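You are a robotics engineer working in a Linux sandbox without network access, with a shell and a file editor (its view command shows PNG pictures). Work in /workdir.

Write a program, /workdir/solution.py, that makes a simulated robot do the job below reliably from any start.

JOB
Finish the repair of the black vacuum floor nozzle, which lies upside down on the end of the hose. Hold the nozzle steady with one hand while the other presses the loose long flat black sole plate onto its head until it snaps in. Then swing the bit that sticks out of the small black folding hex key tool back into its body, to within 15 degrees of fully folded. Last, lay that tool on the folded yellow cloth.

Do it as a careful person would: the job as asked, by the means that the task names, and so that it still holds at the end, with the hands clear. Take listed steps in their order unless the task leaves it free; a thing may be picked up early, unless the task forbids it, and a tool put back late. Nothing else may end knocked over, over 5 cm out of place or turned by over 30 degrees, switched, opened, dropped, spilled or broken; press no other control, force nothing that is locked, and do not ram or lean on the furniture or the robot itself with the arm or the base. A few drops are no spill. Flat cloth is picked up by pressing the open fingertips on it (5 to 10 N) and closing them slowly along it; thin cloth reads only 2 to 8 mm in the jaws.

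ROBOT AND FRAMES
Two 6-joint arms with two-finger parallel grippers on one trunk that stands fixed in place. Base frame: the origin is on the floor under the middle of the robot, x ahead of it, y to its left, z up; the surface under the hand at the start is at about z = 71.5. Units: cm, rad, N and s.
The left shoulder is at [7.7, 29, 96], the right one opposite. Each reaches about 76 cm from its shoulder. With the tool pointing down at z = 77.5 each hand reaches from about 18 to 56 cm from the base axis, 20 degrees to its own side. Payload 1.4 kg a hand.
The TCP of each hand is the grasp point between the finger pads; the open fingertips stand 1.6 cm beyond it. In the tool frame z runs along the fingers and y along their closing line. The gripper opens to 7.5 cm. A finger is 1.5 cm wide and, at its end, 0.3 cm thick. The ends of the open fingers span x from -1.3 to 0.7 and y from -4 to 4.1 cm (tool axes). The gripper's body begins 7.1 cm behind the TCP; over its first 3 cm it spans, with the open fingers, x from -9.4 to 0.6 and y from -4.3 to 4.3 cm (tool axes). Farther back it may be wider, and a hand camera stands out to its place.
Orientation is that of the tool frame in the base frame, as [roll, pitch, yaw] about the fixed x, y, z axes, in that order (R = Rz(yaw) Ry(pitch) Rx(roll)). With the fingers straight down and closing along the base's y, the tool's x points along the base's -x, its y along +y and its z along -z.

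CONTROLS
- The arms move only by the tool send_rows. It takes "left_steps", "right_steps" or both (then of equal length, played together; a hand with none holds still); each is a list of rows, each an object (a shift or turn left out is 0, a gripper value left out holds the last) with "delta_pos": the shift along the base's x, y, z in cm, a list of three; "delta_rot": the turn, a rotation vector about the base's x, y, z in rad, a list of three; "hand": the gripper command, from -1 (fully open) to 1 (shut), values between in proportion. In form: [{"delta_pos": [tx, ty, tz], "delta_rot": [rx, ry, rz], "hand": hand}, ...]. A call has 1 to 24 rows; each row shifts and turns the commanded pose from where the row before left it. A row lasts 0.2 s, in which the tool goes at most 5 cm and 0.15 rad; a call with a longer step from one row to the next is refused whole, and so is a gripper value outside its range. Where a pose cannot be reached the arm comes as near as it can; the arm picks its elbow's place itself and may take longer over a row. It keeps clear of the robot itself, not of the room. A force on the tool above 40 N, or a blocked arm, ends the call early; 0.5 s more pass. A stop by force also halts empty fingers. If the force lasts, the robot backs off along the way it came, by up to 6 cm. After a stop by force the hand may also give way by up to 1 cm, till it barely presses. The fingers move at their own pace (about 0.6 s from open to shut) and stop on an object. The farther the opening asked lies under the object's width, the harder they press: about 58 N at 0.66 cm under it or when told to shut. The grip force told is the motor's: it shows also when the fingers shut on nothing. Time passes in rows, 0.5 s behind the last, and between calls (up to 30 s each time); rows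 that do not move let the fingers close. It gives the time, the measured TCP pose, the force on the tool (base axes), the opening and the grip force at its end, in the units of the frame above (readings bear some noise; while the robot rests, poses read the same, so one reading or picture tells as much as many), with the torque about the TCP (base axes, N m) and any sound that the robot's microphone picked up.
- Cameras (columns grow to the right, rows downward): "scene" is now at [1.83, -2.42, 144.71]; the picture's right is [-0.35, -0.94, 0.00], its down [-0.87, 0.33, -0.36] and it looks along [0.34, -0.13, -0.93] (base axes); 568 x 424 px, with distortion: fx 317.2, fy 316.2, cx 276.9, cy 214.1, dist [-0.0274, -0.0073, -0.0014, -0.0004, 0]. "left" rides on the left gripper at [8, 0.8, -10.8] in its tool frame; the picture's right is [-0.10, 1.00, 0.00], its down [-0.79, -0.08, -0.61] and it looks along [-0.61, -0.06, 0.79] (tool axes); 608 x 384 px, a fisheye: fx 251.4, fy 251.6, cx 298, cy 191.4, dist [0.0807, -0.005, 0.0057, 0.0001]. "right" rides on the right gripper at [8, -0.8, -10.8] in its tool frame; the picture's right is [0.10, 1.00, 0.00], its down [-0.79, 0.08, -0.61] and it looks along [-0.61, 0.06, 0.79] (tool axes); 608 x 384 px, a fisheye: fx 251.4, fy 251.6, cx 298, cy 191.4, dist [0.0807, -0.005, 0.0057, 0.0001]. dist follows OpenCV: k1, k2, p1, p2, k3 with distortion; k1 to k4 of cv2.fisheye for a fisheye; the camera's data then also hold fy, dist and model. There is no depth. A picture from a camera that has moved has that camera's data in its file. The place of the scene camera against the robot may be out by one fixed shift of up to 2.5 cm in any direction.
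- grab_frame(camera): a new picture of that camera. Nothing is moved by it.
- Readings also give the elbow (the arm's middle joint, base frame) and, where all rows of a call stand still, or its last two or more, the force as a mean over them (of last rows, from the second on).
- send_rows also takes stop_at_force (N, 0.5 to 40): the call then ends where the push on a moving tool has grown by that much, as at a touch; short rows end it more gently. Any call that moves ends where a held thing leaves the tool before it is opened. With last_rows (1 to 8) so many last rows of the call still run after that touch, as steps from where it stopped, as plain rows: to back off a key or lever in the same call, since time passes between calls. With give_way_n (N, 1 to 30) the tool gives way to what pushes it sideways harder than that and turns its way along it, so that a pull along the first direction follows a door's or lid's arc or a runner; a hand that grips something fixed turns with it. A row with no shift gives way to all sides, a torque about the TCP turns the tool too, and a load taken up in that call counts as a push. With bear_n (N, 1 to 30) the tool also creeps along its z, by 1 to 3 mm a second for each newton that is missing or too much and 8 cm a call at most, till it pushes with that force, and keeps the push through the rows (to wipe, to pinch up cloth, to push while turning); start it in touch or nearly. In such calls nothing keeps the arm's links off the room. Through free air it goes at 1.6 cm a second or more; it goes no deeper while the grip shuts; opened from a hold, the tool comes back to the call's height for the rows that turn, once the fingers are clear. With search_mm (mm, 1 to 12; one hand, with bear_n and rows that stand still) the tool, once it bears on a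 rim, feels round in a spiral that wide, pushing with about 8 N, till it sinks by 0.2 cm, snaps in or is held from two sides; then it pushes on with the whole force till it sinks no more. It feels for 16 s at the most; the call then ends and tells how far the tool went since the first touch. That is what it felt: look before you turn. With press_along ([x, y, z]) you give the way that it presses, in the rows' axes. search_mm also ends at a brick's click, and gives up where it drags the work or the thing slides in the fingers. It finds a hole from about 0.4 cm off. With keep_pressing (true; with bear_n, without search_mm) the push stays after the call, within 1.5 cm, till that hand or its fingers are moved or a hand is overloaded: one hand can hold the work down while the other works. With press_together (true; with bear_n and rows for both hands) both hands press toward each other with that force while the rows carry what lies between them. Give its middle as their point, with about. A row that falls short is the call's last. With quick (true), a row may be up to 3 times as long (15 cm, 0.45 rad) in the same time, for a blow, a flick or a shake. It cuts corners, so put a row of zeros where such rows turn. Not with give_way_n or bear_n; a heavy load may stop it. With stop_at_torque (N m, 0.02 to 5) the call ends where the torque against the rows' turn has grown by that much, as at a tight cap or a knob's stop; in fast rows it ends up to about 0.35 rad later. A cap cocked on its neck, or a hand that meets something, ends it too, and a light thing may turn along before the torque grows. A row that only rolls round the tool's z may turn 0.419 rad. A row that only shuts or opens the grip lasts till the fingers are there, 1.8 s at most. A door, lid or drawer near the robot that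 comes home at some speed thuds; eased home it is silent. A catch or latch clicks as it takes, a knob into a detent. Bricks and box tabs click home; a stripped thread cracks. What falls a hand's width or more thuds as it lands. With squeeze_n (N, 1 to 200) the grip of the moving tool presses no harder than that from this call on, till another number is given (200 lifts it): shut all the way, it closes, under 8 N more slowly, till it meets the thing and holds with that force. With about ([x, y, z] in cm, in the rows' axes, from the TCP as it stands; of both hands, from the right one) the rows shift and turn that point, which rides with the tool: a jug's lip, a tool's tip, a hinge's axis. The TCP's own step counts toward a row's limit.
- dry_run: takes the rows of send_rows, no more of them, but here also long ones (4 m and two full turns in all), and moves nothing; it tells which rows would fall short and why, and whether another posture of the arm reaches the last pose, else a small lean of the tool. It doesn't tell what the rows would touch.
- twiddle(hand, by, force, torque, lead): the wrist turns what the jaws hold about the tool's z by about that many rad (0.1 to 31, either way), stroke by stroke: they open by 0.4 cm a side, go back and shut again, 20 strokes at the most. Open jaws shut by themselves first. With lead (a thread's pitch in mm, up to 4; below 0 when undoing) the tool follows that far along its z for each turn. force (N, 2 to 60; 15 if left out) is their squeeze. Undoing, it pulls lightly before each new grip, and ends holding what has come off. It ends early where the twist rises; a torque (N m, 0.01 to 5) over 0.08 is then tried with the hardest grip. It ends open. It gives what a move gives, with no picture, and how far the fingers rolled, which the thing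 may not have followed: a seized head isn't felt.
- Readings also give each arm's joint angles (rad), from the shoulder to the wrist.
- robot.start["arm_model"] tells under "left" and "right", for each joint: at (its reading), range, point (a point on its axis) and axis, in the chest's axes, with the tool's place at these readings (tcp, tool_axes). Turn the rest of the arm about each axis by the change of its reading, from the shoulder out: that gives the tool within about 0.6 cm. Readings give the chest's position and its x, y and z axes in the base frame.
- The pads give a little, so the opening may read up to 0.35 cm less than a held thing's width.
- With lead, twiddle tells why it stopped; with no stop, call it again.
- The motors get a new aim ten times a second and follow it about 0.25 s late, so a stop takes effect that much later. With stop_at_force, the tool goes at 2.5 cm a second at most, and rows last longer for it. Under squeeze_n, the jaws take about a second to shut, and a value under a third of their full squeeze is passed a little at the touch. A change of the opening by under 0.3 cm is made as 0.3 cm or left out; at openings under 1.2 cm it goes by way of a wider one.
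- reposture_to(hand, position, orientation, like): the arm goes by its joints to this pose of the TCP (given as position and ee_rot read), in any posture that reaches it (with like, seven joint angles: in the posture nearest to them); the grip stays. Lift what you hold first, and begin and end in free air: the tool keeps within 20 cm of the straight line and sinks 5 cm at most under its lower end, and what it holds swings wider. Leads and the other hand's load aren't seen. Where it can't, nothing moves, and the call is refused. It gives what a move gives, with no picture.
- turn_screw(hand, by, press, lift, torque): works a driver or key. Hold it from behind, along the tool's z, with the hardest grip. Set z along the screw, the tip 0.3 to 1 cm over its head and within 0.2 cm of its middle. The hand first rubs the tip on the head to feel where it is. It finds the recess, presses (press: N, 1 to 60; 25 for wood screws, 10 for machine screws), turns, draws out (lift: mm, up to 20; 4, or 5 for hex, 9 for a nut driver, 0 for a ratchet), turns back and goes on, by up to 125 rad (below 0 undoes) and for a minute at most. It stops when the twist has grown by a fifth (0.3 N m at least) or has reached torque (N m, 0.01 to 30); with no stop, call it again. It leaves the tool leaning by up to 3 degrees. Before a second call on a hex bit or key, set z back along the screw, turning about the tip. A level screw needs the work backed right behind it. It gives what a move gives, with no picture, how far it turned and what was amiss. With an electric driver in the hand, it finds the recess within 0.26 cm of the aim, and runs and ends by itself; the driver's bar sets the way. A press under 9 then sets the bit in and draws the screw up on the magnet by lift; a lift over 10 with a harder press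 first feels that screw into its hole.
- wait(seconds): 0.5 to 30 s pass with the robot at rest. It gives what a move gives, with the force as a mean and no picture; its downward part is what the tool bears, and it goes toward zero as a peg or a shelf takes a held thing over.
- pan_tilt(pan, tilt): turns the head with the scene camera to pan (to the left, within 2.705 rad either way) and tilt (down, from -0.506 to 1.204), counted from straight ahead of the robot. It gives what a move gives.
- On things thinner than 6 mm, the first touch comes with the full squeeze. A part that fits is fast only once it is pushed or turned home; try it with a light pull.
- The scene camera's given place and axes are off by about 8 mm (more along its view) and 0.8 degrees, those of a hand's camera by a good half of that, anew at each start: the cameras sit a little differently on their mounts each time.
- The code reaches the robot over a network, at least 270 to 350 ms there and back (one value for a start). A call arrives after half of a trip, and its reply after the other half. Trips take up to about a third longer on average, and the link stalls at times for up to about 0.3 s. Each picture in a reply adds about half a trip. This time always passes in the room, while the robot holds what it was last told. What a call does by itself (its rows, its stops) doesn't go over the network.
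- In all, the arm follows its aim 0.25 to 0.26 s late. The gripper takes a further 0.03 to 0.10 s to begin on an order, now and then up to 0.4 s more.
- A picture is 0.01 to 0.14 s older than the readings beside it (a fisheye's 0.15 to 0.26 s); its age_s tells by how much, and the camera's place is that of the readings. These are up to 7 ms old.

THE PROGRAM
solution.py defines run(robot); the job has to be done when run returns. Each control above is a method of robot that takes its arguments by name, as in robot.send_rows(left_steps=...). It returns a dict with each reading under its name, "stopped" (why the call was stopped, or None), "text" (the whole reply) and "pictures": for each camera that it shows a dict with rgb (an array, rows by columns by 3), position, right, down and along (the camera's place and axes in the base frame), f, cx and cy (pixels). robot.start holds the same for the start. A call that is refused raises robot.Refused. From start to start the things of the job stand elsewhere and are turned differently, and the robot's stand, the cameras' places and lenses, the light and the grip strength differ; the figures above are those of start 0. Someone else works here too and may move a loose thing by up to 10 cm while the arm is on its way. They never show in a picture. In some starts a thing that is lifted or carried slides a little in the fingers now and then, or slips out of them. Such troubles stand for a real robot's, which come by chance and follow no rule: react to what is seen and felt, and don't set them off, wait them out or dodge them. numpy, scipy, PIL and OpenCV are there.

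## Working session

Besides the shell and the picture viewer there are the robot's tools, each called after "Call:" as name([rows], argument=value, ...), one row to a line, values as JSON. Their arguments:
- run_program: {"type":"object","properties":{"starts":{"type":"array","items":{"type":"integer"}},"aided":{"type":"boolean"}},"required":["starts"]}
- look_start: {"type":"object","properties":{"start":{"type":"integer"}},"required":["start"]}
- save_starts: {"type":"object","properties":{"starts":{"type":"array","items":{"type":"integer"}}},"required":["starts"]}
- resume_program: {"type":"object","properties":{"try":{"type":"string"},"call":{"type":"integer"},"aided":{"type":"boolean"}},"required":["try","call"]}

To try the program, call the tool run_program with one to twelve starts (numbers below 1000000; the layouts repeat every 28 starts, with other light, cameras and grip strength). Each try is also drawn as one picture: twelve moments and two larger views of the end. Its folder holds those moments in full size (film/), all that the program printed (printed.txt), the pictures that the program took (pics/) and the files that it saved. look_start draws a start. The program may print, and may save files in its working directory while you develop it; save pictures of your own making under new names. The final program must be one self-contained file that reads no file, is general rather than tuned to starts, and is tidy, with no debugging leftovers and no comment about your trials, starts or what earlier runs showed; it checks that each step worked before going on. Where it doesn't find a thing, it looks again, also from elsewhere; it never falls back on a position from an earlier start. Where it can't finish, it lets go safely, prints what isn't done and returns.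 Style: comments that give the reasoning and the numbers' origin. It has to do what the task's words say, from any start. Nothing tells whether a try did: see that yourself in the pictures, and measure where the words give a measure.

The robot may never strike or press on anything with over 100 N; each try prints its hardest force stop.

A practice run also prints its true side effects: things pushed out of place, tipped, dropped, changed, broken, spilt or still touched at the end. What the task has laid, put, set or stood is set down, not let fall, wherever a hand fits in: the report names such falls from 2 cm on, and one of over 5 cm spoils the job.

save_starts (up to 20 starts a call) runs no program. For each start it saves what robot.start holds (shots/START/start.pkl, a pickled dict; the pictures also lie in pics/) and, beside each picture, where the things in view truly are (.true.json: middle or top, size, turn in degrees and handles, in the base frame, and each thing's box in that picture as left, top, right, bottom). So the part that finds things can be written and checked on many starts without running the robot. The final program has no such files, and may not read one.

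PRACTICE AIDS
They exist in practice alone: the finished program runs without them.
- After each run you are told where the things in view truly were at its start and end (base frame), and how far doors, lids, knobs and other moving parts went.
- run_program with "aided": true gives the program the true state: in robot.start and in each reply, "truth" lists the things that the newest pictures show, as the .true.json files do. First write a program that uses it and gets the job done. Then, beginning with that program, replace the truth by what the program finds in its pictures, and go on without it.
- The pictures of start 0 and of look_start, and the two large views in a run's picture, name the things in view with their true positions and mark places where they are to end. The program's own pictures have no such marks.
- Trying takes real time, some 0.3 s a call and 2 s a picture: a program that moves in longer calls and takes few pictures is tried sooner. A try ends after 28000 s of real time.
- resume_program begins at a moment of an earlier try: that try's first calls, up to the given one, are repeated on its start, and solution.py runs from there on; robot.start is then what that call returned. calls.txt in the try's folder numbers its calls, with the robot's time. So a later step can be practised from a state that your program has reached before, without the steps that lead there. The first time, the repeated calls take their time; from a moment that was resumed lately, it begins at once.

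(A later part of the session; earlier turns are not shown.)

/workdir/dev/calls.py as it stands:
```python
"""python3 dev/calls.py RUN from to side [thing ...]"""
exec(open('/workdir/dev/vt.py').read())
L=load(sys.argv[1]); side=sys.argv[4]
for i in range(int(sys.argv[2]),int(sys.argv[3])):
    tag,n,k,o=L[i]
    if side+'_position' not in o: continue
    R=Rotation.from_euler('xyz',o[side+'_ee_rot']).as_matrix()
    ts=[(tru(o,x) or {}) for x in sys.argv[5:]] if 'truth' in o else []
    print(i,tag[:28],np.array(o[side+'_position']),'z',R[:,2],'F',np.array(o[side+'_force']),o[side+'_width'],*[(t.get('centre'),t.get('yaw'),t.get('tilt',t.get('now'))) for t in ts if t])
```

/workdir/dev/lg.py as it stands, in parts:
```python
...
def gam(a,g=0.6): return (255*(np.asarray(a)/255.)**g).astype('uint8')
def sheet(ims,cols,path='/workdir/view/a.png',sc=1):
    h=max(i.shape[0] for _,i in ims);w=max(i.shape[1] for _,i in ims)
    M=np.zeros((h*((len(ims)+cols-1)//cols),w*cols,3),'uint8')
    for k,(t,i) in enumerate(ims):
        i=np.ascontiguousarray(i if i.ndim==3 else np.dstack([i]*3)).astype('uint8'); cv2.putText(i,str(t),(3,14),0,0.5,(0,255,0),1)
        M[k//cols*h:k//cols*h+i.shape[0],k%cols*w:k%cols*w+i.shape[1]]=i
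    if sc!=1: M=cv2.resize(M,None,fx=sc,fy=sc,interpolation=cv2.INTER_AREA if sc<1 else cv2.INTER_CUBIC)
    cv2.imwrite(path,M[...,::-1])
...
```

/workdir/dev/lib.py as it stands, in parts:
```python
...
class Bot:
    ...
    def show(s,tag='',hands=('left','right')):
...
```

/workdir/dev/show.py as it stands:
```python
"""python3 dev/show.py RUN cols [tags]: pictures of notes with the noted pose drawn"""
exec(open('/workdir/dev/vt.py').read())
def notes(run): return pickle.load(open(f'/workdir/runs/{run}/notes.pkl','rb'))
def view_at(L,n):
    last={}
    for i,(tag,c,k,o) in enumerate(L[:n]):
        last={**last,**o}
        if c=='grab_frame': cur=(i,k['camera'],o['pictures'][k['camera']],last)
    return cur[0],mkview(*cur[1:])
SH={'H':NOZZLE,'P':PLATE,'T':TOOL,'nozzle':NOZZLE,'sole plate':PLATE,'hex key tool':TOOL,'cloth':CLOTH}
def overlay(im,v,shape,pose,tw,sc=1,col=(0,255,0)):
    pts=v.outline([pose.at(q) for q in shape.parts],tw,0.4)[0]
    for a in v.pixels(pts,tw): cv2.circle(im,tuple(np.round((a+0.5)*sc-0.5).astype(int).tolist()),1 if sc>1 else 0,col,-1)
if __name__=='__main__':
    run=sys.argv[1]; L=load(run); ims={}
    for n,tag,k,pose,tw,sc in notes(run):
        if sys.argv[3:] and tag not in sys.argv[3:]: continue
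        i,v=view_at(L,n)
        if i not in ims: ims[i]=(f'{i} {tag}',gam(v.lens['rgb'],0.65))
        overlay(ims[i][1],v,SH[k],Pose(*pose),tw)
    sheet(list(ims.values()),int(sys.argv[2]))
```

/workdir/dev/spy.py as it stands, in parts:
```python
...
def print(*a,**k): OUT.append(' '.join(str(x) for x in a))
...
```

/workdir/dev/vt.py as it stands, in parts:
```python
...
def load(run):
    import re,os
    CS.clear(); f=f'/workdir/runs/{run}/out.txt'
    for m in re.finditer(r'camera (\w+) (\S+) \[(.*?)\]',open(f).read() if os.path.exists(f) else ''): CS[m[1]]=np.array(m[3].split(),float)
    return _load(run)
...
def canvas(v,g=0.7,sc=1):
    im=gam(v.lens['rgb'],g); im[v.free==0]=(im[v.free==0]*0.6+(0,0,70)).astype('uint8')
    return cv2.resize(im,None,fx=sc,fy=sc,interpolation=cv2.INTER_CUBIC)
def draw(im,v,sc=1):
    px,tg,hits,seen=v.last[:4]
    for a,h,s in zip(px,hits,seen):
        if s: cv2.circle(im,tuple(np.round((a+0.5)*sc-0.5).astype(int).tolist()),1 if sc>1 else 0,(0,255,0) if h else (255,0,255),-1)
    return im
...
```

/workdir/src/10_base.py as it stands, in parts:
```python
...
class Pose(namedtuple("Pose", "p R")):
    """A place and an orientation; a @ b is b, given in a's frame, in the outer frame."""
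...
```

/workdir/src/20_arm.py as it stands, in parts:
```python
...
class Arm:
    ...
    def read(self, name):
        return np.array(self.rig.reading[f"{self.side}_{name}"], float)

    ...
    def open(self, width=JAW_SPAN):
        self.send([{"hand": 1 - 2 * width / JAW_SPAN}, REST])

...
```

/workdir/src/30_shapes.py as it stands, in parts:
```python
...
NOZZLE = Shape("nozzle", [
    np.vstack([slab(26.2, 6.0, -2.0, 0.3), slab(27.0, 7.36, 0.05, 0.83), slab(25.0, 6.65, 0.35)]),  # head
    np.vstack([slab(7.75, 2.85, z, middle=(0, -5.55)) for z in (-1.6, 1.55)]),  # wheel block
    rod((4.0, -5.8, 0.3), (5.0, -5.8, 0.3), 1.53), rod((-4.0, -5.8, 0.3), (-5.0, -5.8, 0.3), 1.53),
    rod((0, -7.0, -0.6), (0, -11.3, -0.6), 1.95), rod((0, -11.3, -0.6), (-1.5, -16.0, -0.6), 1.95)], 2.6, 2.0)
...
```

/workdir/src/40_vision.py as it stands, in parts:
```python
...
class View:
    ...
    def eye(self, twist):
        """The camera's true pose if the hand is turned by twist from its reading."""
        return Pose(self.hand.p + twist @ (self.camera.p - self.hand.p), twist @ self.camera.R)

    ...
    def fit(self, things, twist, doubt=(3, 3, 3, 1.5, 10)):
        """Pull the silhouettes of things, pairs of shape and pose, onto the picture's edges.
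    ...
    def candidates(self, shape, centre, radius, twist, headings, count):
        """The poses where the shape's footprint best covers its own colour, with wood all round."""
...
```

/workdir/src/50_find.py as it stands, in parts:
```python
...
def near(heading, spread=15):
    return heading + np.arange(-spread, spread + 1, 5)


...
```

```bash
cd /workdir; python3 dev/show.py 036_start1018 3 top; python3 dev/calls.py 036_start1018 100 125 left | cut -c1-260
```

```text
100 slide<nudge_plate [54.14  6.68 76.22] z [ 0.13 -0.22 -0.97] F [-8.1  3.4  7.1] 0.0
101 nudge_plate<fit_plate [53.31  7.08 78.78] z [ 0.17 -0.24 -0.95] F [ 2.2 -0.1 -2.6] 0.0
102 open<nudge_plate [53.53  6.9  79.36] z [ 0.18 -0.25 -0.95] F [-1.8  1.3 -1.1] 6.29
104 travel<plate_offset [48.93 12.69 78.75] z [ 0.01 -0.01 -1.  ] F [ 4.6 -2.8 -1.5] 6.29
107 shut<touch_plate [48.74 12.82 78.43] z [ 0.   -0.01 -1.  ] F [ 5.7 -3.1 -1.8] 0.0
108 travel<touch_plate [53.35  7.4  78.46] z [ 0.18 -0.25 -0.95] F [ 1.7 -1.  -0.8] 0.0
109 settle<touch_plate [53.77  6.74 77.62] z [ 0.21 -0.27 -0.94] F [ 6.6 -3.  -1.3] 0.0
110 settle<touch_plate [53.43  6.87 77.51] z [ 0.2  -0.26 -0.95] F [-3.1  1.2 -0.1] 0.0
111 settle<touch_plate [53.56  6.8  77.6 ] z [ 0.2  -0.27 -0.94] F [-6.1  2.   0.5] 0.0
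112 settle<touch_plate [53.76  6.78 77.59] z [ 0.21 -0.27 -0.94] F [ 1.6 -1.   1.1] 0.0
113 settle<touch_plate [53.6   6.81 77.49] z [ 0.2  -0.27 -0.94] F [0.5 0.1 0.5] 0.0
114 settle<touch_plate [53.55  6.93 77.35] z [ 0.2  -0.26 -0.94] F [-0.8 -0.7  1.6] 0.0
115 nudge_plate<fit_plate [53.3   6.93 76.88] z [ 0.19 -0.26 -0.95] F [-0.3  0.9  8.2] 0.0
116 slide<nudge_plate [53.37  6.94 76.86] z [ 0.17 -0.25 -0.95] F [-6.4  3.2  7.8] 0.0
117 slide<nudge_plate [53.4   6.89 76.82] z [ 0.16 -0.24 -0.96] F [-7.3  3.7  7.8] 0.0
118 slide<nudge_plate [53.44  6.85 76.8 ] z [ 0.15 -0.24 -0.96] F [-7.3  4.   9.7] 0.0
119 slide<nudge_plate [53.54  6.41 77.25] z [ 0.14 -0.25 -0.96] F [-2.6  1.9  0.7] 0.0
120 rise<park [53.38  6.52 81.47] z [ 0.13 -0.24 -0.96] F [ 0.1  0.2 -1.3] 0.0
121 rise<park [53.44  6.49 82.96] z [ 0.13 -0.24 -0.96] F [-1.   0.9 -1.2] 0.0
122 retake_aim<park [53.42  6.49 83.47] z [ 0.13 -0.24 -0.96] F [-5.4  2.4 -1.4] 0.0
123 travel<park [28.13 41.92 95.81] z [-0.   -0.01 -1.  ] F [5.7 1.2 1.4] 0.0
124 put_back<park [28.13 41.91 95.8 ] z [-0.   -0.01 -1.  ] F [3.8 1.2 1.1] 0.0
```

View /workdir/view/a.png

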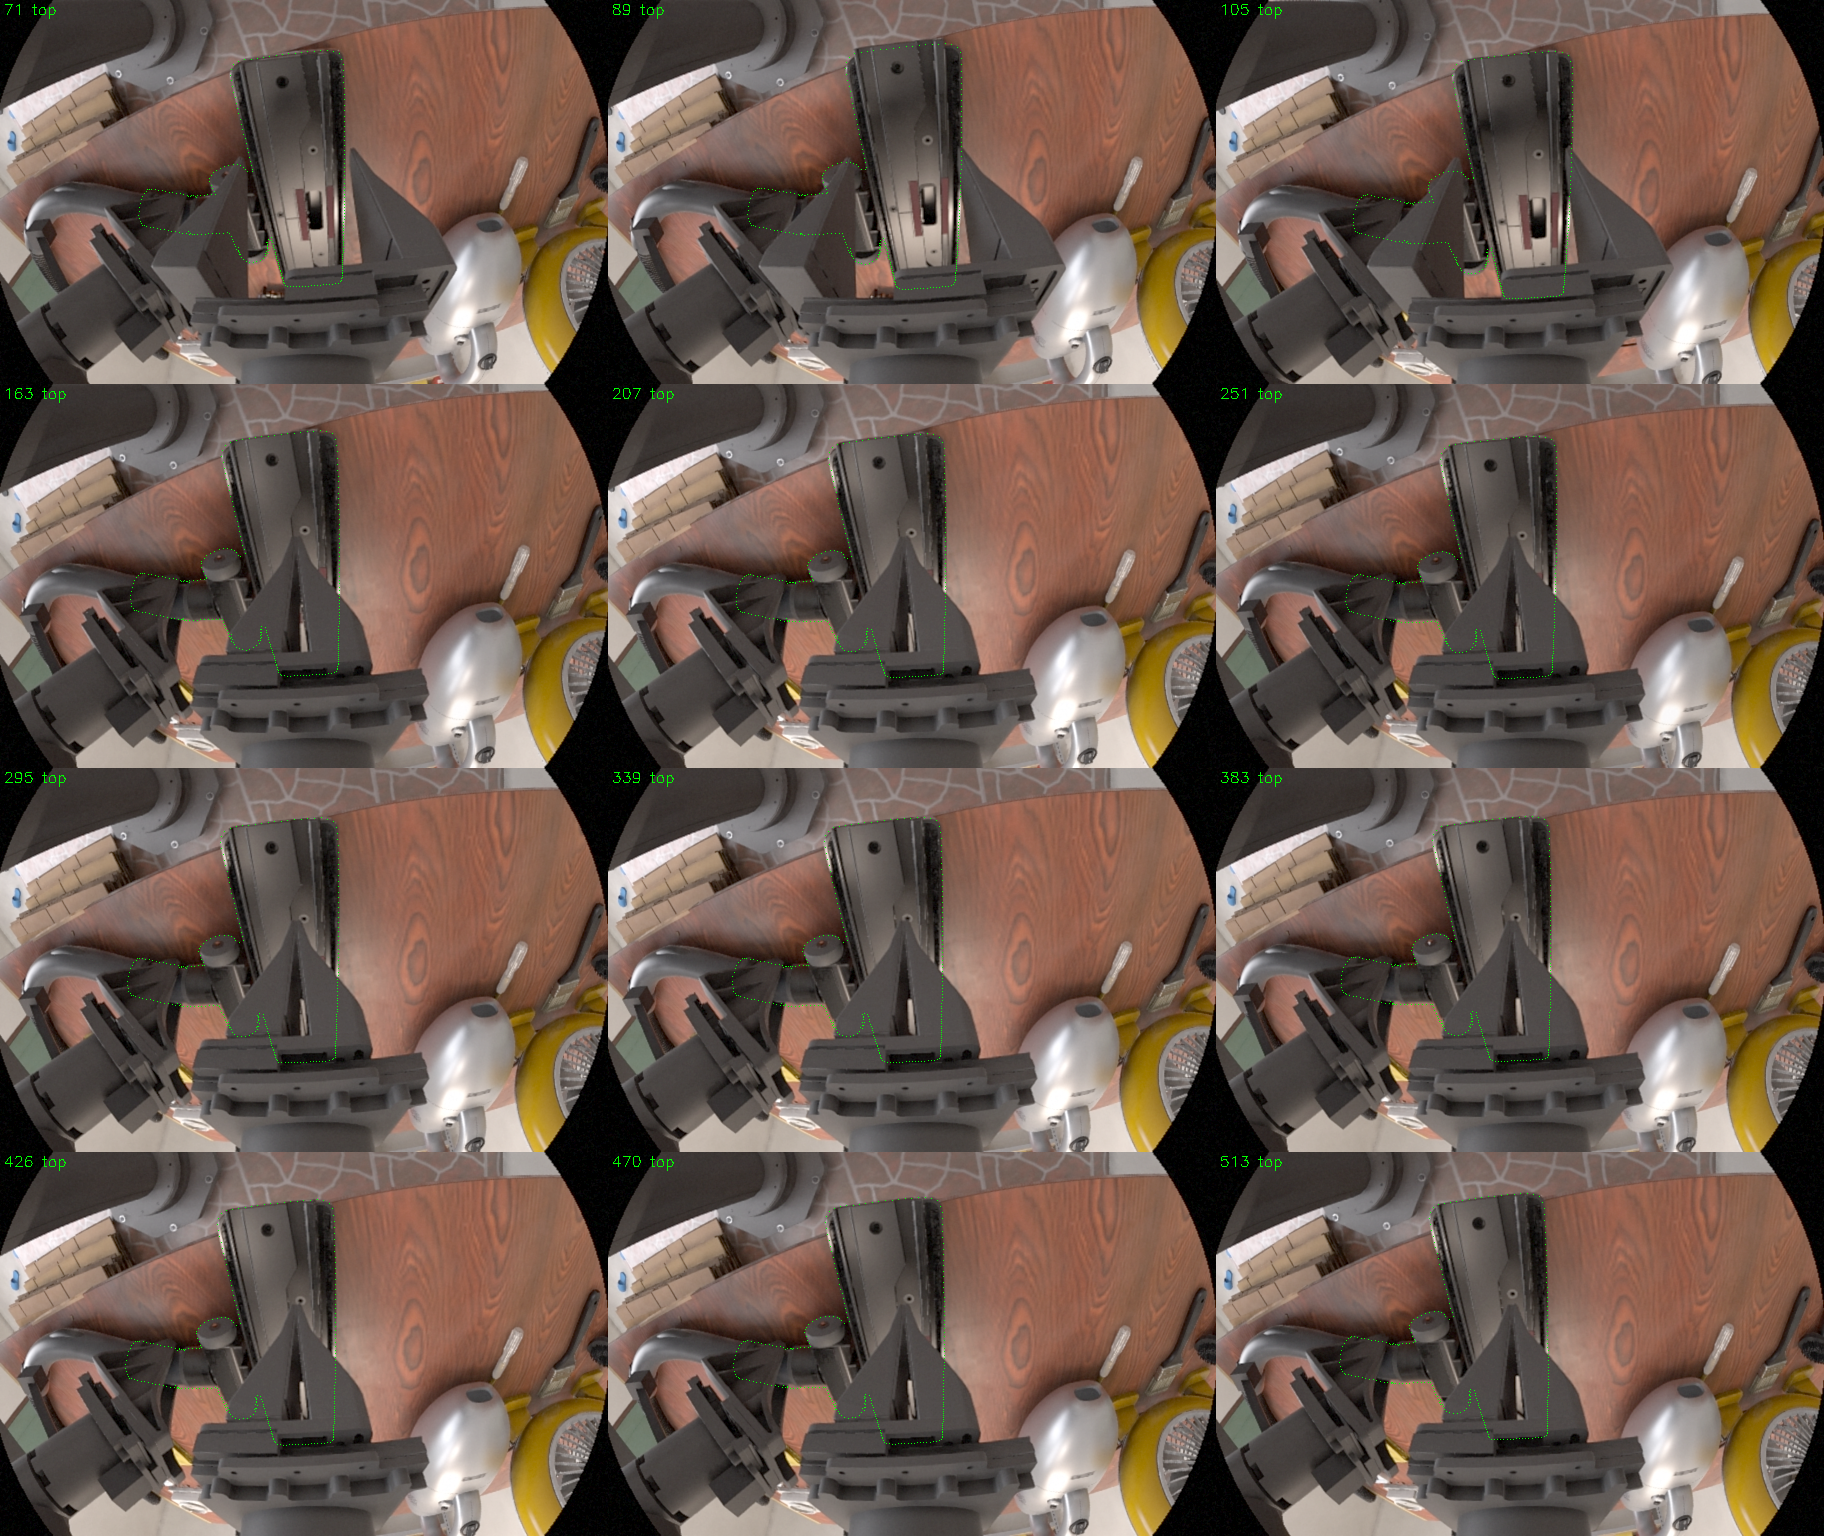

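```bash
cd /workdir; for r in runs/03[2-6]_*; do echo "== $r"; grep -E "TRUE plate|press |bear |nudge|offset|touch at" $r/out.txt | head -14 | cut -c1-150; done 2>/dev/null | head -330
```

```text
== runs/032_start0
54 top TRUE plate in head [-0.02  0.1   0.  ] 0.4
   offset [ 0.   -0.13 -0.  ]
   touch at [-2.45 -9.69  0.44]
   press [-1.17  0.39  2.03] [ 0.9 -2.7 19.1] snap
68 top TRUE plate in head [-0.02  0.1  -0.1 ] 0.4
   offset [ 0.05 -0.13 -0.  ]
== runs/032_start14
65 top TRUE plate in head [-0.06 -0.44  0.2 ] 1.0
   offset [ 0.05 -0.68 -0.5 ]
   nudge -0.5 [-0.05  0.65  0.  ]
   touch at [-15.04  -9.88   0.02]
80 top TRUE plate in head [-0.03  0.14  0.  ] -1.0
   offset [ 0.    0.02 -0.  ]
   touch at [-15.    -9.94   0.2 ]
   press [-0.77 -0.28  2.3 ] [ 1.5  0.1 20.3] snap
95 top TRUE plate in head [ 0.06  0.08 -0.1 ] -1.0
   offset [ 0.    0.07 -0.  ]
== runs/032_start2
53 top TRUE plate in head [0.2  0.11 0.  ] 0.2
   offset [ 0.35 -0.13 -0.  ]
   nudge -0.5 [-0.35  0.    0.  ]
   touch at [-25.78 -18.96   0.16]
72 top TRUE plate in head [-0.03  0.14  0.  ] 0.2
   offset [ 0.   -0.13 -0.  ]
   touch at [-25.62 -19.18   0.01]
   press [-2.19 -0.68  1.5 ] [-3.6  1.4 16.3] 
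== runs/032_start23
50 top TRUE plate in head [0.06 0.08 0.  ] -1.0
   offset [-0.1   0.17  0.05]
   touch at [-21.55 -14.3   -2.7 ]
   press [-0.84 -0.52  2.03] [-0.3  0.6 21.3] snap
65 top TRUE plate in head [ 0.06  0.08 -0.1 ] -1.0
   offset [-0.05  0.17  0.05]
== runs/032_start5
58 top TRUE plate in head [ 0.25 -0.17  0.2 ] -1.0
   offset [ 0.3   0.02 -0.2 ]
   nudge -0.5 [-0.3   0.26  0.  ]
   touch at [-13.68 -11.83  14.84]
76 top TRUE plate in head [0.28 0.05 0.  ] -0.0
   offset [ 0.25  0.07 -0.  ]
   nudge -0.5 [-0.25  0.    0.  ]
   touch at [-15.74  -8.72   0.2 ]
93 top TRUE plate in head [0.28 0.05 0.  ] -0.0
   offset [ 0.25  0.07 -0.  ]
   nudge -0.5 [-0.25  0.    0.  ]
   touch at [-22.75 -12.59   0.46]
   touch at [-22.75 -12.59   0.46]
   press [-2.27 -1.18  0.3 ] [-3.5  1.7 16.4] 
== runs/032_start9
61 top TRUE plate in head [0. 0. 0.] 1.0
   offset [ 0.1  -0.08 -0.05]
   touch at [-15.1   -9.8    0.24]
   press [-1.35 -0.56  1.31] [ 0.9  0.6 19.6] snap
75 top TRUE plate in head [ 0.   0.  -0.1] 1.0
   offset [ 0.05 -0.08 -0.  ]
== runs/033_start1
57 top TRUE plate in head [-0.08  0.06  0.  ] -0.0
   offset [ 0.    0.07 -0.  ]
   touch at [-14.86 -10.11  -1.04]
   press [-0.71 -0.33  2.26] [-2.2  0.9 20.2] snap
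71 top TRUE plate in head [-0.08  0.06 -0.1 ] -0.5
   offset [ 0.    0.07 -0.  ]
== runs/033_start16
54 top TRUE plate in head [-0.28 -0.05  0.  ] -0.0
   offset [-0.25 -0.08 -0.15]
   nudge -0.5 [0.25 0.2  0.  ]
   touch at [-14.81 -10.22  -0.41]
73 top TRUE plate in head [-0.08  0.06 -0.2 ] -0.0
   offset [-0.1   0.02 -0.05]
   touch at [-14.76 -10.29  -0.47]
   press [-1.41 -0.44  1.77] [-2.9  1.8 19.6] snap
87 top TRUE plate in head [ 0.06  0.08 -0.1 ] -0.0
   offset [ 0.    0.07 -0.  ]
== runs/033_start27
59 top TRUE plate in head [-0.19 -0.11  0.3 ] -0.0
   offset [ 0.05 -0.08 -0.15]
   touch at [-21.58 -14.47   0.85]
   press [-1.36 -0.2   1.63] [-4.4  0.7 19.7] snap
75 top TRUE plate in head [-0.08  0.06 -0.1 ] -1.0
   offset [-0.05  0.12  0.05]
== runs/033_start3
54 top TRUE plate in head [0. 0. 0.] 0.4
   offset [ 0.   -0.08 -0.  ]
   touch at [-22.28  -2.33  19.49]
   press [-0.42 -0.17  2.49] [-0.9  0.9 22.7] snap
76 top TRUE plate in head [ 0.   0.  -0.1] 0.4
   offset [ 0.   -0.03 -0.  ]
== runs/033_start6
54 top TRUE plate in head [-0.28 -0.05 -0.2 ] -0.0
   offset [-0.25 -0.23 -0.2 ]
   nudge -0.5 [0.25 0.26 0.  ]
   touch at [-19.86 -16.41  15.29]
74 top TRUE plate in head [ 0.03  0.22 -0.2 ] -0.0
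   offset [0.1  0.02 0.1 ]
   touch at [-22.02 -13.83   0.2 ]
   press [-1.23 -0.4   2.02] [-4.   1.1 21.4] snap
90 top TRUE plate in head [ 0.   0.  -0.1] -0.0
   offset [ 0.2  -0.08 -0.05]
== runs/033_start9
54 top TRUE plate in head [-0.03  0.14  0.  ] -0.0
   offset [0.05 0.12 0.05]
   touch at [-15.11  -9.78   0.19]
   press [-1.64 -0.59  1.46] [-3.4  1.  15.9] 
   bear [-0.64  0.3  -0.71] [-1.97 -0.84  1.01] [-0.6  0.6 26.8] snap
74 top TRUE plate in head [-0.08  0.06 -0.1 ] -0.0
   offset [ 0.    0.07 -0.  ]
== runs/034_start0
== runs/034_start21
== runs/034_start3
== runs/034_start6
== runs/035_start12
71 top TRUE plate in head [ 0.11 -0.19  0.3 ] -0.0
   offset [ 0.4  -0.13 -0.15]
   nudge -0.5 [-0.4  0.2  0. ]
   touch at [-21.62 -14.43  -0.48]
92 top TRUE plate in head [ 0.11 -0.19  0.3 ] -0.0
   offset [ 0.2  -0.08 -0.1 ]
   nudge -0.5 [-0.2   0.13  0.  ]
   touch at [-21.51 -14.59  -0.75]
109 top TRUE plate in head [-0.03 -0.22  0.3 ] -0.0
   offset [ 0.1  -0.08 -0.15]
   touch at [-21.52 -14.58  -0.63]
   press [-0.96 -0.05  2.07] [ 1.3 -0.4 20.4] snap
122 top TRUE plate in head [ 0.   0.  -0.1] -0.0
   offset [-0.05  0.02  0.05]
== runs/035_start17
73 top TRUE plate in head [-0.03  0.14  0.  ] 1.0
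   offset [-0.05 -0.08  0.05]
   touch at [-21.26 -15.73  14.06]
   press [-1.28 -0.5   2.13] [ 0.6 -0.2 18.1] 
== runs/035_start4
71 top TRUE plate in head [-0.08  0.06  0.  ] -0.8
   offset [ 0.    0.02 -0.  ]
   touch at [-14.9 -10.1  -0.4]
   press [-0.84 -0.19  2.25] [ 1.4 -2.  20.5] snap
87 top TRUE plate in head [-0.03  0.14 -0.1 ] -0.8
   offset [ 0.    0.02 -0.  ]
== runs/035_start6
67 top TRUE plate in head [-0.22  0.03  0.  ] -0.2
   offset [-0.05 -0.08 -0.1 ]
   touch at [-22.29 -13.38   0.04]
   press [-1.2  -0.45  1.97] [ 2.1 -2.4 21.1] snap
84 top TRUE plate in head [ 0.05  0.08 -0.1 ] -0.2
   offset [ 0.1  -0.03 -0.05]
== runs/035_start7
72 top TRUE plate in head [ 0.14 -0.33  0.2 ] -0.0
   offset [ 0.1  -0.23 -0.3 ]
   nudge -0.5 [-0.1   0.39  0.  ]
   touch at [-21.9  -14.01   0.36]
91 top TRUE plate in head [ 0.17 -0.11  0.  ] -0.0
   offset [ 0.15 -0.18 -0.15]
   touch at [-13.05 -12.71  14.68]
   press [-1.4  -0.4   2.12] [ 2.9 -0.6 18.6] snap
107 top TRUE plate in head [ 0.06  0.08 -0.1 ] -0.0
   offset [-0.15 -0.03  0.05]
== runs/035_start8
67 top TRUE plate in head [-0.1  -0.02  0.  ] -0.6
   offset [ 0.05  0.12 -0.  ]
   touch at [-1.29 -9.91  0.44]
   press [-0.88  0.32  2.16] [ 1.2 -1.2 20.4] 
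   bear [-0.59  0.49 -0.64] [-1.27  0.51  1.78] [ 0.4 -1.1 29.7] snap
82 top TRUE plate in head [ 0.   0.  -0.1] -0.6
   offset [ 0.1   0.12 -0.  ]
== runs/036_start1010
140 top TRUE plate in head [0. 0. 0.] 0.2
   offset [ 0.15 -0.18 -0.1 ]
   touch at [-25.79 -18.94   0.58]
   press [-1.06 -0.29  1.91] [-2.6  1.1 21.7] snap
154 top TRUE plate in head [ 0.   0.  -0.1] 0.2
   offset [ 0.05 -0.08 -0.  ]
== runs/036_start1013
72 top TRUE plate in head [-0.14 -0.39  0.2 ] -0.0
   offset [ 0.   -0.28 -0.4 ]
   nudge -0.5 [-0.    0.52  0.  ]
   touch at [-22.82 -12.46   0.33]
88 top TRUE plate in head [-0.03  0.14  0.  ] -0.0
   offset [-0.05 -0.03 -0.  ]
   touch at [-22.76 -12.57   0.47]
   press [-1.29 -0.5   1.95] [-3.3  0.9 21.8] snap
104 top TRUE plate in head [-0.03  0.14 -0.1 ] -0.0
   offset [-0.05 -0.03 -0.  ]
== runs/036_start1015
75 top TRUE plate in head [-0.03 -0.22  0.3 ] -0.0
   offset [ 0.1  -0.13 -0.2 ]
   touch at [-21.82 -14.14   0.15]
   press [-1.25 -0.44  1.81] [-0.2  1.1 20.8] snap
89 top TRUE plate in head [ 0.   0.  -0.1] -0.0
   offset [-0.05 -0.08 -0.  ]
== runs/036_start1018
71 top TRUE plate in head [-0.28 -0.05  0.  ] -0.0
   offset [-0.15 -0.08 -0.15]
   touch at [-14.67 -10.43  -0.29]
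   press [-0.73 -0.17  2.36] [ 1.4 -0.8 21. ] 
   bear [-0.69  0.36 -0.63] [-0.89 -0.31  2.11] [ 1.7 -0.8 24.3] 
   bear [-0.69  0.36 -0.63] [-1.01 -0.26  2.08] [ 1.8 -0.3 26.6] 
   bear [-0.69  0.36 -0.63] [-1.07 -0.33  2.03] [ 0.6  0.4 28.5] 
89 top TRUE plate in head [-0.78 -0.08 -0.2 ] -0.0
   offset [-0.6  -0.18 -0.2 ]
   nudge -0.5 [0.6  0.26 0.  ]
   touch at [-14.61 -10.51  -0.18]
105 top TRUE plate in head [-0.5  -0.02 -0.2 ] -0.0
   offset [-0.35 -0.03 -0.1 ]
   nudge -0.5 [0.35 0.13 0.  ]
== runs/036_start1019
66 top TRUE plate in head [-0.11 -0.16  0.3 ] -0.8
   offset [ 0.   -0.08 -0.15]
   touch at [-15.22  -9.6    0.09]
   press [-0.9  -0.2   2.09] [-1.8  1.8 20.6] snap
80 top TRUE plate in head [ 0.06  0.08 -0.1 ] 0.2
   offset [ 0.05 -0.03 -0.  ]
== runs/036_start1020
66 top TRUE plate in head [ 0.16 -0.11  0.  ] 0.2
   offset [ 0.05 -0.18 -0.15]
   touch at [-21.55 -14.52  -0.89]
   press [-0.87 -0.18  2.22] [-1.8  2.1 21.6] snap
80 top TRUE plate in head [-0.08  0.06 -0.1 ] 0.2
   offset [-0.1  -0.03 -0.  ]
== runs/036_start1024
67 top TRUE plate in head [-0.03  0.14  0.  ] 0.5
   offset [ 0.   -0.18 -0.05]
   touch at [-14.88 -10.12  -0.39]
   press [-0.98 -0.34  2.02] [-0.8  1.1 21.2] snap
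81 top TRUE plate in head [ 0.06  0.08 -0.1 ] 0.5
   offset [-0.05 -0.13 -0.  ]
== runs/036_start17
71 top TRUE plate in head [0.06 0.08 0.  ] 1.0
   offset [-0.05 -0.03  0.05]
   touch at [-21.24 -15.76  14.07]
   press [-1.05 -0.41  2.02] [-1.5  2.2 21.1] snap
85 top TRUE plate in head [ 0.06  0.08 -0.1 ] 1.0
   offset [ 0.   -0.08 -0.  ]
```

```bash
cd /workdir; cat dev/spy.py; cat dev/ed.py; ls dev; sed -n 100,108p runs/036_start1018/calls.txt | cut -c1-200
```

```text
# ================= development only
import pickle, time, inspect, traceback, builtins
np.set_printoptions(precision=2, suppress=True, linewidth=200)
LOG=[]; TRUTH={}; NOTES=[]; OUT=[]; SEEN={}
class Spy:
    def __init__(s,r):
        s._r=r; s.Refused=r.Refused; s.start=r.start; LOG.append(('start','start',{},r.start)); s.see(r.start)
    def see(s,o):
        t=o.get('truth')
        if isinstance(t,dict): t=t.get('things')
        for x in t or []: TRUTH[x['name']]=x; SEEN[x['name']]=len(LOG)
    def __getattr__(s,n):
        f=getattr(s._r,n)
        def g(**k):
            fr=sys._getframe(1); names=[]
            while fr and len(names)<2:
                if fr.f_code.co_name not in('call','look','send','follow','go','g'): names.append(fr.f_code.co_name)
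                fr=fr.f_back
            o=f(**k); q=dict(o)
            if n!='grab_frame': q.pop('pictures',None)
            LOG.append(('<'.join(names),n,k,q)); s.see(o)
            if o.get('heard') or o.get('stopped'): print(len(LOG)-1,'!!',names,o.get('heard'),o.get('stopped'))
            return o
        return g
import sys
NAMES={'nozzle':('nozzle head',1.3,79),'sole plate':('nozzle sole plate',-0.5,79),'hex key tool':('folding hex key tool',0,90),'cloth':('folded cleaning cloth',1,0)}
def true_pose(k):
    n,dz,dy=NAMES[k]; x=TRUTH.get(n)
    if not x: return None
    hd=heading_of(x['axis']) if 'axis' in x else x['yaw']+dy
    return lying(*x['centre'][:2],x['centre'][2]+dz,hd)
def note(tag,s,k):
    NOTES.append((len(LOG),tag,k,tuple(s.pose),s.twist,s.score))
    t=true_pose(k); e=''
    if t: e='err %s %.1f'%(t.local(s.pose.p),wrapped(s.pose.heading-t.heading,180))
    print(len(LOG)-1,tag,k,'%.2f'%s.score,s.pose.p,'%.1f'%s.pose.heading,'tw',np.degrees(Rotation.from_matrix(s.pose.R.T@s.twist@s.pose.R).as_rotvec()).round(1),e)
def rel(tag):
    h,p=true_pose('nozzle'),true_pose('sole plate')
    if h and p: print(len(LOG)-1,tag,'TRUE plate in head',h.local(p.p),'%.1f'%wrapped(p.heading-h.heading,180))
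def print(*a,**k): OUT.append(' '.join(str(x) for x in a))
def bit(tag):
    b=TRUTH.get('fold-out cross-head bit'); t=TRUTH.get('folding hex key tool')
    if t: print(len(LOG)-1,tag,'TRUE bit',b and b['now'],(t['centre'],t['yaw'],t['tilt']))
_run=run
def run(robot):
    try: (globals().get('dev_run') or _run)(Spy(robot))
    except Exception: print(traceback.format_exc())
    pickle.dump(LOG,open('log.pkl','wb')); pickle.dump(NOTES,open('notes.pkl','wb')); open('out.txt','w').write('\n'.join(OUT)+'\n')
    builtins.print('\n'.join(x for x in OUT if x.startswith(('Done','Not done','snapping','folding','laying','parking','Trace'))))
def sub(path,a,b,n=1):
    s=open(path).read(); assert s.count(a)>=1,(path,a); open(path,'w').write(s.replace(a,b,n))
def between(path,a,b,new):
    s=open(path).read(); i=s.index(a); j=s.index(b,i) if b else len(s); open(path,'w').write(s[:i]+new+s[j:])
B,A,S,V,F,P,T,C,R=['/workdir/src/'+x+'.py' for x in '10_base 20_arm 30_shapes 40_vision 50_find 60_plate 70_tool 80_cloth 90_run'.split()]
c1.py
calib.py
calib2.py
calls.py
e1.py
e2.py
e3.py
e4.py
e5.py
e6.py
e7.py
e8.py
ed.py
fing.py
fmodel.py
g1.py
ident.py
lg.py
lib.py
mk.sh
mk2.sh
mont.py
moves.py
p1.py
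r1.py
r2.py
reach.py
roommap.py
scn.py
scn2.py
show.py
spy.py
st0.py
sum.py
sv.py
tooltop.py
vt.py
100 148.3 s send_rows
101 150.4 s send_rows
102 152.0 s send_rows
103 152.4 s dry_run
104 154.2 s send_rows
105 154.5 s grab_frame
106 155.2 s dry_run
107 157.6 s send_rows
108 159.1 s send_rows
```

```bash
cd /workdir; cat runs/036_start1010/out.txt | cut -c1-200 | head -60
```

```text
camera left 0.6 [ 0.33 -0.26  0.56]
camera right 0.61 [-0.15 -0.04  0.56]
20 scene nozzle 0.95 [58.56  2.14 73.24] -55.6 tw [ 0. -0.  0.] err [ 1.39  0.71 -0.86] 0.4
22 scene sole plate 0.87 [67.71 10.49 70.93] 125.8 tw [-0.  0. -0.] 
26 neck nozzle 0.64 [57.08  4.01 73.71] -51.2 tw [-0.4  3.5  0. ] err [-0.99  0.52 -0.39] 4.8
34 over sole plate 0.86 [66.77 11.19 71.17] -54.0 tw [ 0.5 -1.7  0.1] err [ 0.33  0.1  -0.33] 2.0
34 over nozzle 0.81 [57.66  2.37 73.77] -54.1 tw [ 0.5 -1.7  0.1] err [ 0.78  0.03 -0.33] 1.9
grip [-6.   0.   1.6] [  0. -38.   0.]
37 bare nozzle 0.70 [57.38  2.68 73.88] -54.1 tw [ 0.9 -1.6  0.1] err [ 0.37 -0.03 -0.22] 1.9
37 bare sole plate 0.82 [66.51 11.39 71.28] -53.4 tw [ 0.9 -1.6  0.1] err [ 0.01  0.01 -0.22] 2.6
39 pre sole plate 0.84 [66.89 11.3  71.1 ] -53.9 tw [ 0.8 -1.4  0.2] err [ 0.3   0.27 -0.4 ] 2.1
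touch [-6.28 -0.05  1.76] [-6.   0.   1.6]
50 !! ['rise', 'place_plate'] None stopped in row 3 (left hand): the held thing left the tool; the commanded pose is now the measured one
snapping the sole plate in: stopped in row 3 (left hand): the held thing left the tool; the commanded pose is now the measured one
62 scene nozzle 0.96 [57.38  3.98 73.38] -55.4 tw [ 0. -0. -0.] err [-0.8   0.76 -0.82] 0.6
68 high sole plate 0.96 [65.59 11.24 70.91] 124.1 tw [-3.5 -0.5  0.1] err [-0.54  2.36 -0.59] 1.1
snapping the sole plate in: the right hand does not see the nozzle near [57.  4. 73.]
80 scene nozzle 0.96 [57.31  3.23 73.43] -55.3 tw [ 0. -0. -0.] err [-0.21  0.28 -0.77] 0.7
86 high sole plate 0.98 [65.6  11.23 70.9 ] 124.2 tw [-3.4 -0.5  0. ] err [-0.53  2.37 -0.6 ] 1.2
snapping the sole plate in: the right hand does not see the nozzle near [57.  3. 73.]
94 scene nozzle 0.96 [57.32  3.19 73.44] -55.4 tw [ 0. -0. -0.] err [-0.17  0.27 -0.76] 0.6
100 high sole plate 0.94 [65.63 11.21 70.81] 124.1 tw [-3.4 -0.6  0. ] err [-0.49  2.38 -0.69] 1.1
104 neck nozzle 0.52 [57.01  4.39 73.7 ] -50.2 tw [-0.5  4.4  0. ] err [-1.34  0.68 -0.5 ] 5.8
112 over sole plate 0.85 [64.33  9.43 71.19] -54.7 tw [ 1.2 -1.8  0.4] err [ 0.29  0.32 -0.31] 2.3
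112 over nozzle 0.82 [57.79  2.65 73.79] -53.8 tw [ 1.2 -1.9  0.4] err [ 0.62  0.29 -0.31] 2.2
grip [-6.   0.   1.6] [  0. -34.   0.]
115 bare nozzle 0.79 [57.5   2.91 73.89] -53.6 tw [ 2.8 -1.6  0.4] err [ 0.25  0.19 -0.21] 1.6
115 bare sole plate 0.75 [64.58  9.77 71.29] -54.5 tw [ 2.8 -1.6  0.4] err [ 0.14  0.72 -0.21] 2.5
117 pre sole plate 0.81 [64.3   9.37 71.  ] -54.6 tw [ 2.1 -1.4  0.4] err [ 0.33  0.27 -0.5 ] 2.4
touch [-6.21  0.02  1.98] [-6.   0.   1.6]
held 0.62 [-6.19 -0.06  1.79] [-0.33  0.38  2.57]
127 held sole plate 0.62 [62.41  9.43 74.13] -57.1 tw [ 1.9 -0.9  0.7] err [ 0.28 -0.05 -0.17] 1.9
140 top nozzle 0.76 [57.29  2.97 74.11] -53.3 tw [ 1.  -1.8  0.4] err [ 0.02 -0.02  0.01] 1.9
140 top TRUE plate in head [0. 0. 0.] 0.2
   marks [0.1  1.15] 0.91 [-11.6   -0.35] 0.94
   offset [ 0.15 -0.18 -0.1 ]
   touch at [-25.79 -18.94   0.58]
146 !! ['press_plate', 'fit_plate'] snap None
   press [-1.06 -0.29  1.91] [-2.6  1.1 21.7] snap
154 top nozzle 0.77 [57.41  3.22 74.17] -52.8 tw [ 0.1 -1.9  0.4] err [-0.04  0.16  0.07] 2.4
154 top TRUE plate in head [ 0.   0.  -0.1] 0.2
   marks [-0.05  1.25] 0.9 [-11.7   -0.25] 0.93
   offset [ 0.05 -0.08 -0.  ]
165 scene hex key tool 0.84 [ 61.58 -14.45  72.23] 96.9 tw [-0.  0.  0.] err [-2.15  0.07 -0.37] 1.9
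171 tool hex key tool 0.84 [ 61.89 -16.11  72.3 ] 98.3 tw [ 2.  -3.4 -0.3] err [-0.47  0.23 -0.3 ] 3.3
   bit [-0.05  0.67] (np.True_, np.False_)
   drag [-5.25 -2.91  0.  ] 3.4
174 near hex key tool 0.78 [ 61.92 -16.45  72.48] -81.7 tw [-1.6  2.9 -0.3] err [-0.13  0.23 -0.12] 3.3
   bridge [-0.31 -0.06  0.08] [1.5 1.  8.5]
186 tool hex key tool 0.83 [ 57.95 -17.96  72.38] 99.5 tw [ 0.7 -2.8  0.3] err [-0.33  0.18 -0.22] 4.5
   bit [-0.01  0.69] (np.True_, np.False_)
   drag [-3.39  2.12  0.  ] 3.6
189 near hex key tool 0.77 [ 58.04 -17.93  72.45] -80.1 tw [-0.6  2.7  0.2] err [-0.35  0.27 -0.15] 4.9
   bridge [-0.45  0.03  0.23] [5.7 1.4 5.9]
206 tool hex key tool 0.84 [ 56.53 -16.67  72.43] 100.7 tw [ 0.4 -2.5  0.6] err [-0.39  0.46 -0.17] 5.7
   bit [-0.    0.62] (np.True_, np.False_)
   drag [-3.46  2.01  0.  ] 3.6
209 near hex key tool 0.83 [ 56.48 -17.02  72.46] -79.4 tw [-0.5  2.5  0.6] err [-0.05  0.38 -0.14] 5.6
   bridge [-0.41 -0.06  0.13] [-3.4 -0.5  7.5]
220 tool hex key tool 0.86 [ 54.65 -15.87  72.41] 102.4 tw [ 0.2 -2.5  0.9] err [-0.47  0.51 -0.19] 5.4
```

```bash
cd /workdir; grep -h " neck " runs/03[5-6]_*/out.txt | cut -c1-130; cat dev/vt.py; cat > /tmp/n.py <<'E'
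exec(open('/workdir/dev/show.py').read().split("if __name__")[0])
L=load('036_start1010')
ims=[]
for i,(tag,c,k,o) in enumerate(L[:106]):
    if c=='grab_frame' and k['camera']=='right' and 'hold' in tag:
        j,v=view_at(L,i+1); im=gam(v.lens['rgb'],0.65)
        for n,t,kk,pose,tw,sc in notes('036_start1010'):
            if n==i+1: overlay(im,v,NOZZLE,Pose(*pose),tw)
        ims.append((str(i),im))
sheet(ims,2)
E
python3 /tmp/n.py
```

```text
28 neck nozzle 0.62 [57.61  2.28 73.72] -60.0 tw [ 0.1 -2.2 -0.1] err [ 0.74 -0.01 -0.38] -4.0
28 neck nozzle 0.63 [57.33  3.98 74.07] -54.5 tw [-1.2 -0.2 -0.1] err [-0.82  0.72 -0.03] 1.5
29 neck nozzle 0.66 [54.25  6.1  73.54] -57.7 tw [ 1.  -2.  -0.3] err [ 0.64  0.23 -0.56] -1.7
26 neck nozzle 0.68 [57.62  3.76 73.94] -58.0 tw [-2.2 -1.6 -0.2] err [-0.48  0.83 -0.16] -2.0
27 neck nozzle 0.66 [53.44  7.99 74.1 ] -52.0 tw [-1.8 -2.4  1.6] err [-1.38  0.62  0.  ] 4.0
29 neck nozzle 0.56 [37.58  8.7  74.02] -4.5 tw [-0.4  1.6 -0. ] err [-1.01  0.92 -0.08] 6.5
26 neck nozzle 0.64 [57.08  4.01 73.71] -51.2 tw [-0.4  3.5  0. ] err [-0.99  0.52 -0.39] 4.8
104 neck nozzle 0.52 [57.01  4.39 73.7 ] -50.2 tw [-0.5  4.4  0. ] err [-1.34  0.68 -0.5 ] 5.8
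27 neck nozzle 0.58 [53.61  7.75 74.27] -54.1 tw [-2.3 -1.5 -0.1] err [-1.08  0.62  0.17] 1.9
29 neck nozzle 0.63 [53.7   7.81 74.24] -53.3 tw [-1.7 -2.  -0.1] err [-1.09  0.73  0.14] 2.7
29 neck nozzle 0.67 [53.77  7.4  74.  ] -55.2 tw [-2.  -0.9 -0.1] err [-0.71  0.56 -0.1 ] 0.8
152 neck nozzle 0.54 [53.71  7.71 74.27] -54.8 tw [-1.5 -1.3 -0.1] err [-0.69  0.6   0.17] 1.2
196 neck nozzle 0.51 [53.72  7.82 74.28] -54.8 tw [-1.4 -1.4 -0.2] err [-0.7   0.62  0.18] 1.2
241 neck nozzle 0.53 [53.67  7.92 74.26] -54.7 tw [-1.5 -1.4 -0.3] err [-0.59  0.6   0.16] 1.3
284 neck nozzle 0.54 [53.62  8.2  74.28] -54.6 tw [-1.3 -1.1 -0.3] err [-0.61  0.7   0.18] 0.6
328 neck nozzle 0.53 [53.5   8.26 74.32] -54.5 tw [-1.4 -1.5 -0.4] err [-0.59  0.66  0.22] 0.7
372 neck nozzle 0.51 [53.44  8.34 74.24] -54.6 tw [-1.6 -1.4 -0.4] err [-0.61  0.59  0.14] 0.6
416 neck nozzle 0.52 [53.37  8.52 74.24] -54.4 tw [-1.6 -1.4 -0.4] err [-0.57  0.6   0.14] 0.8
459 neck nozzle 0.51 [53.39  8.65 74.28] -54.4 tw [-1.4 -1.4 -0.5] err [-0.59  0.64  0.18] 0.8
503 neck nozzle 0.48 [53.32  8.8  74.28] -54.4 tw [-1.4 -1.4 -0.5] err [-0.62  0.69  0.18] 0.8
28 neck nozzle 0.70 [50.34  3.33 73.54] -55.2 tw [-0.1  0.5 -0. ] err [-0.28  0.36 -0.56] 0.8
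26 neck nozzle 0.70 [57.67  2.66 73.72] -60.3 tw [ 0.3 -2.6 -0. ] err [ 0.46  0.26 -0.38] -4.3
28 neck nozzle 0.65 [50.35  4.24 74.15] -55.7 tw [-2.4 -2.7 -0. ] err [-1.03  0.87  0.05] 0.3
28 neck nozzle 0.63 [57.32  3.96 74.04] -54.6 tw [-1.4 -0.2 -0.1] err [-0.81  0.69 -0.06] 1.4
import sys; sys.path.insert(0,'/workdir/dev'); sys.path.insert(0,'/workdir')
from lg import *
import glob
exec(''.join(open(f).read() for f in sorted(glob.glob('/workdir/src/*.py'))))
CS={}; _load=load
def load(run):
    import re,os
    CS.clear(); f=f'/workdir/runs/{run}/out.txt'
    for m in re.finditer(r'camera (\w+) (\S+) \[(.*?)\]',open(f).read() if os.path.exists(f) else ''): CS[m[1]]=np.array(m[3].split(),float)
    return _load(run)
def mkview(c,p,r):
    if c=='scene': return View(p,np.zeros(3))
    h=Pose(np.array(r[c+'_position'],float),Rotation.from_euler('xyz',r[c+'_ee_rot']).as_matrix())
    return View(p,h.R@CS.get(c,np.zeros(3)),h,r[c+'_width'])
def truths(run):
    T={}
    for t,c,p,r in pics(run):
        th=r['truth']; th=th['things'] if isinstance(th,dict) else th
        for x in th: T.setdefault(x['name'],x)
    h=T['nozzle head']; H=lying(*h['centre'][:2],74.1,heading_of(h['axis'])); t=T['folding hex key tool']
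    return H,H@lying(-1.8,12.4,-2.6,0),lying(*t['centre'],t['yaw']+90)
def canvas(v,g=0.7,sc=1):
    im=gam(v.lens['rgb'],g); im[v.free==0]=(im[v.free==0]*0.6+(0,0,70)).astype('uint8')
    return cv2.resize(im,None,fx=sc,fy=sc,interpolation=cv2.INTER_CUBIC)
def draw(im,v,sc=1):
    px,tg,hits,seen=v.last[:4]
    for a,h,s in zip(px,hits,seen):
        if s: cv2.circle(im,tuple(np.round((a+0.5)*sc-0.5).astype(int).tolist()),1 if sc>1 else 0,(0,255,0) if h else (255,0,255),-1)
    return im
def deg(R): return np.degrees(Rotation.from_matrix(R).as_rotvec())
```

View /workdir/view/a.png

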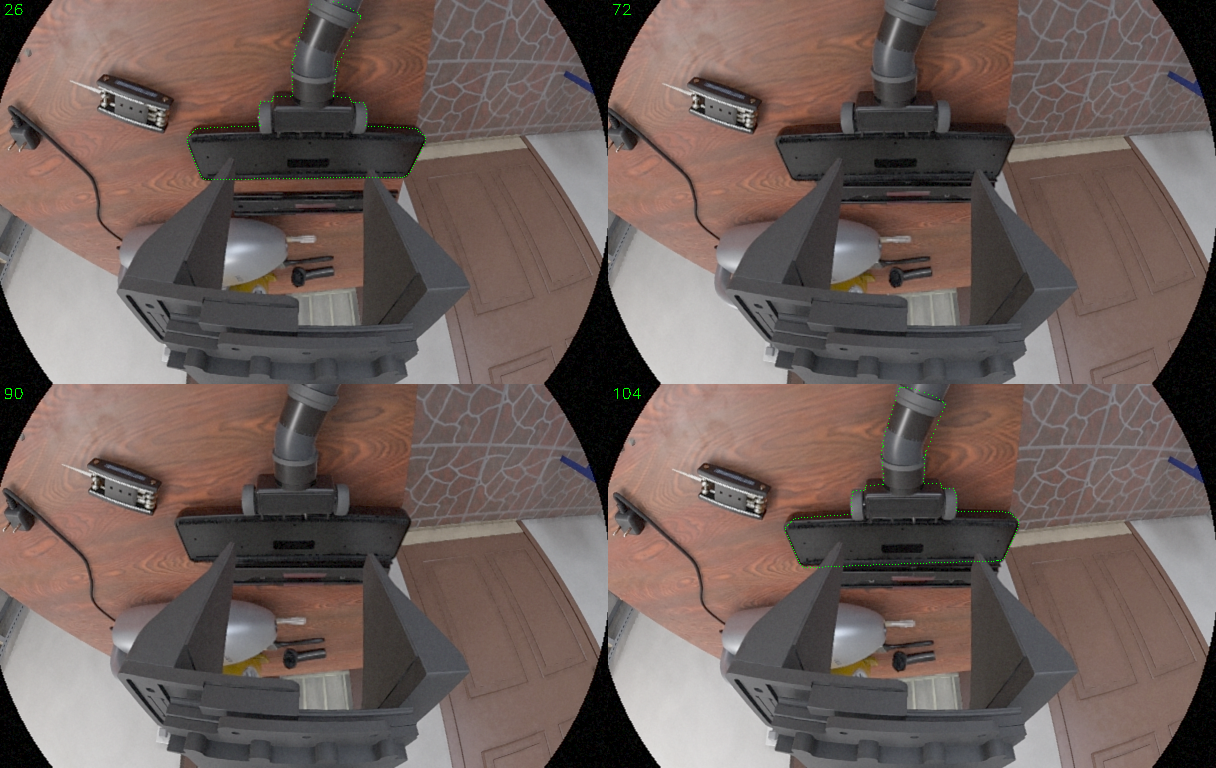

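```bash
cd /workdir; cat > /tmp/n.py <<'E'
exec(open('/workdir/dev/show.py').read().split("if __name__")[0])
ims=[]
for run,idx in (('036_start1010',(26,72)),('036_start1018',(29,152)),('035_start8',(29,)),('036_start1019',(28,))):
  L=load(run)
  for i in idx:
    j,v=view_at(L,i+1)
    nn=[x for x in notes(run) if x[1]=='neck'][0]
    c=v.candidates(NOZZLE,nn[3][0],12,np.eye(3),near(Pose(*nn[3]).heading,30),3)
    f=v.fit([(NOZZLE,c[0].pose)],np.eye(3))[0]
    print(run,i,c[0].score,f.score)
    im=draw(canvas(v,0.65,2),v,2)[0:440,300:940]
    ims.append((f'{run} {i}',im))
sheet(ims,3)
E
python3 /tmp/n.py
```

```text
036_start1010 26 0.668544 0.6419753086419753
036_start1010 72 0.44085583 0.4025157232704403
036_start1018 29 0.62379116 0.6666666666666666
036_start1018 152 0.6212068 0.5308641975308642
035_start8 29 0.5722261 0.5534591194968553
036_start1019 28 0.69188064 0.7073170731707317
```

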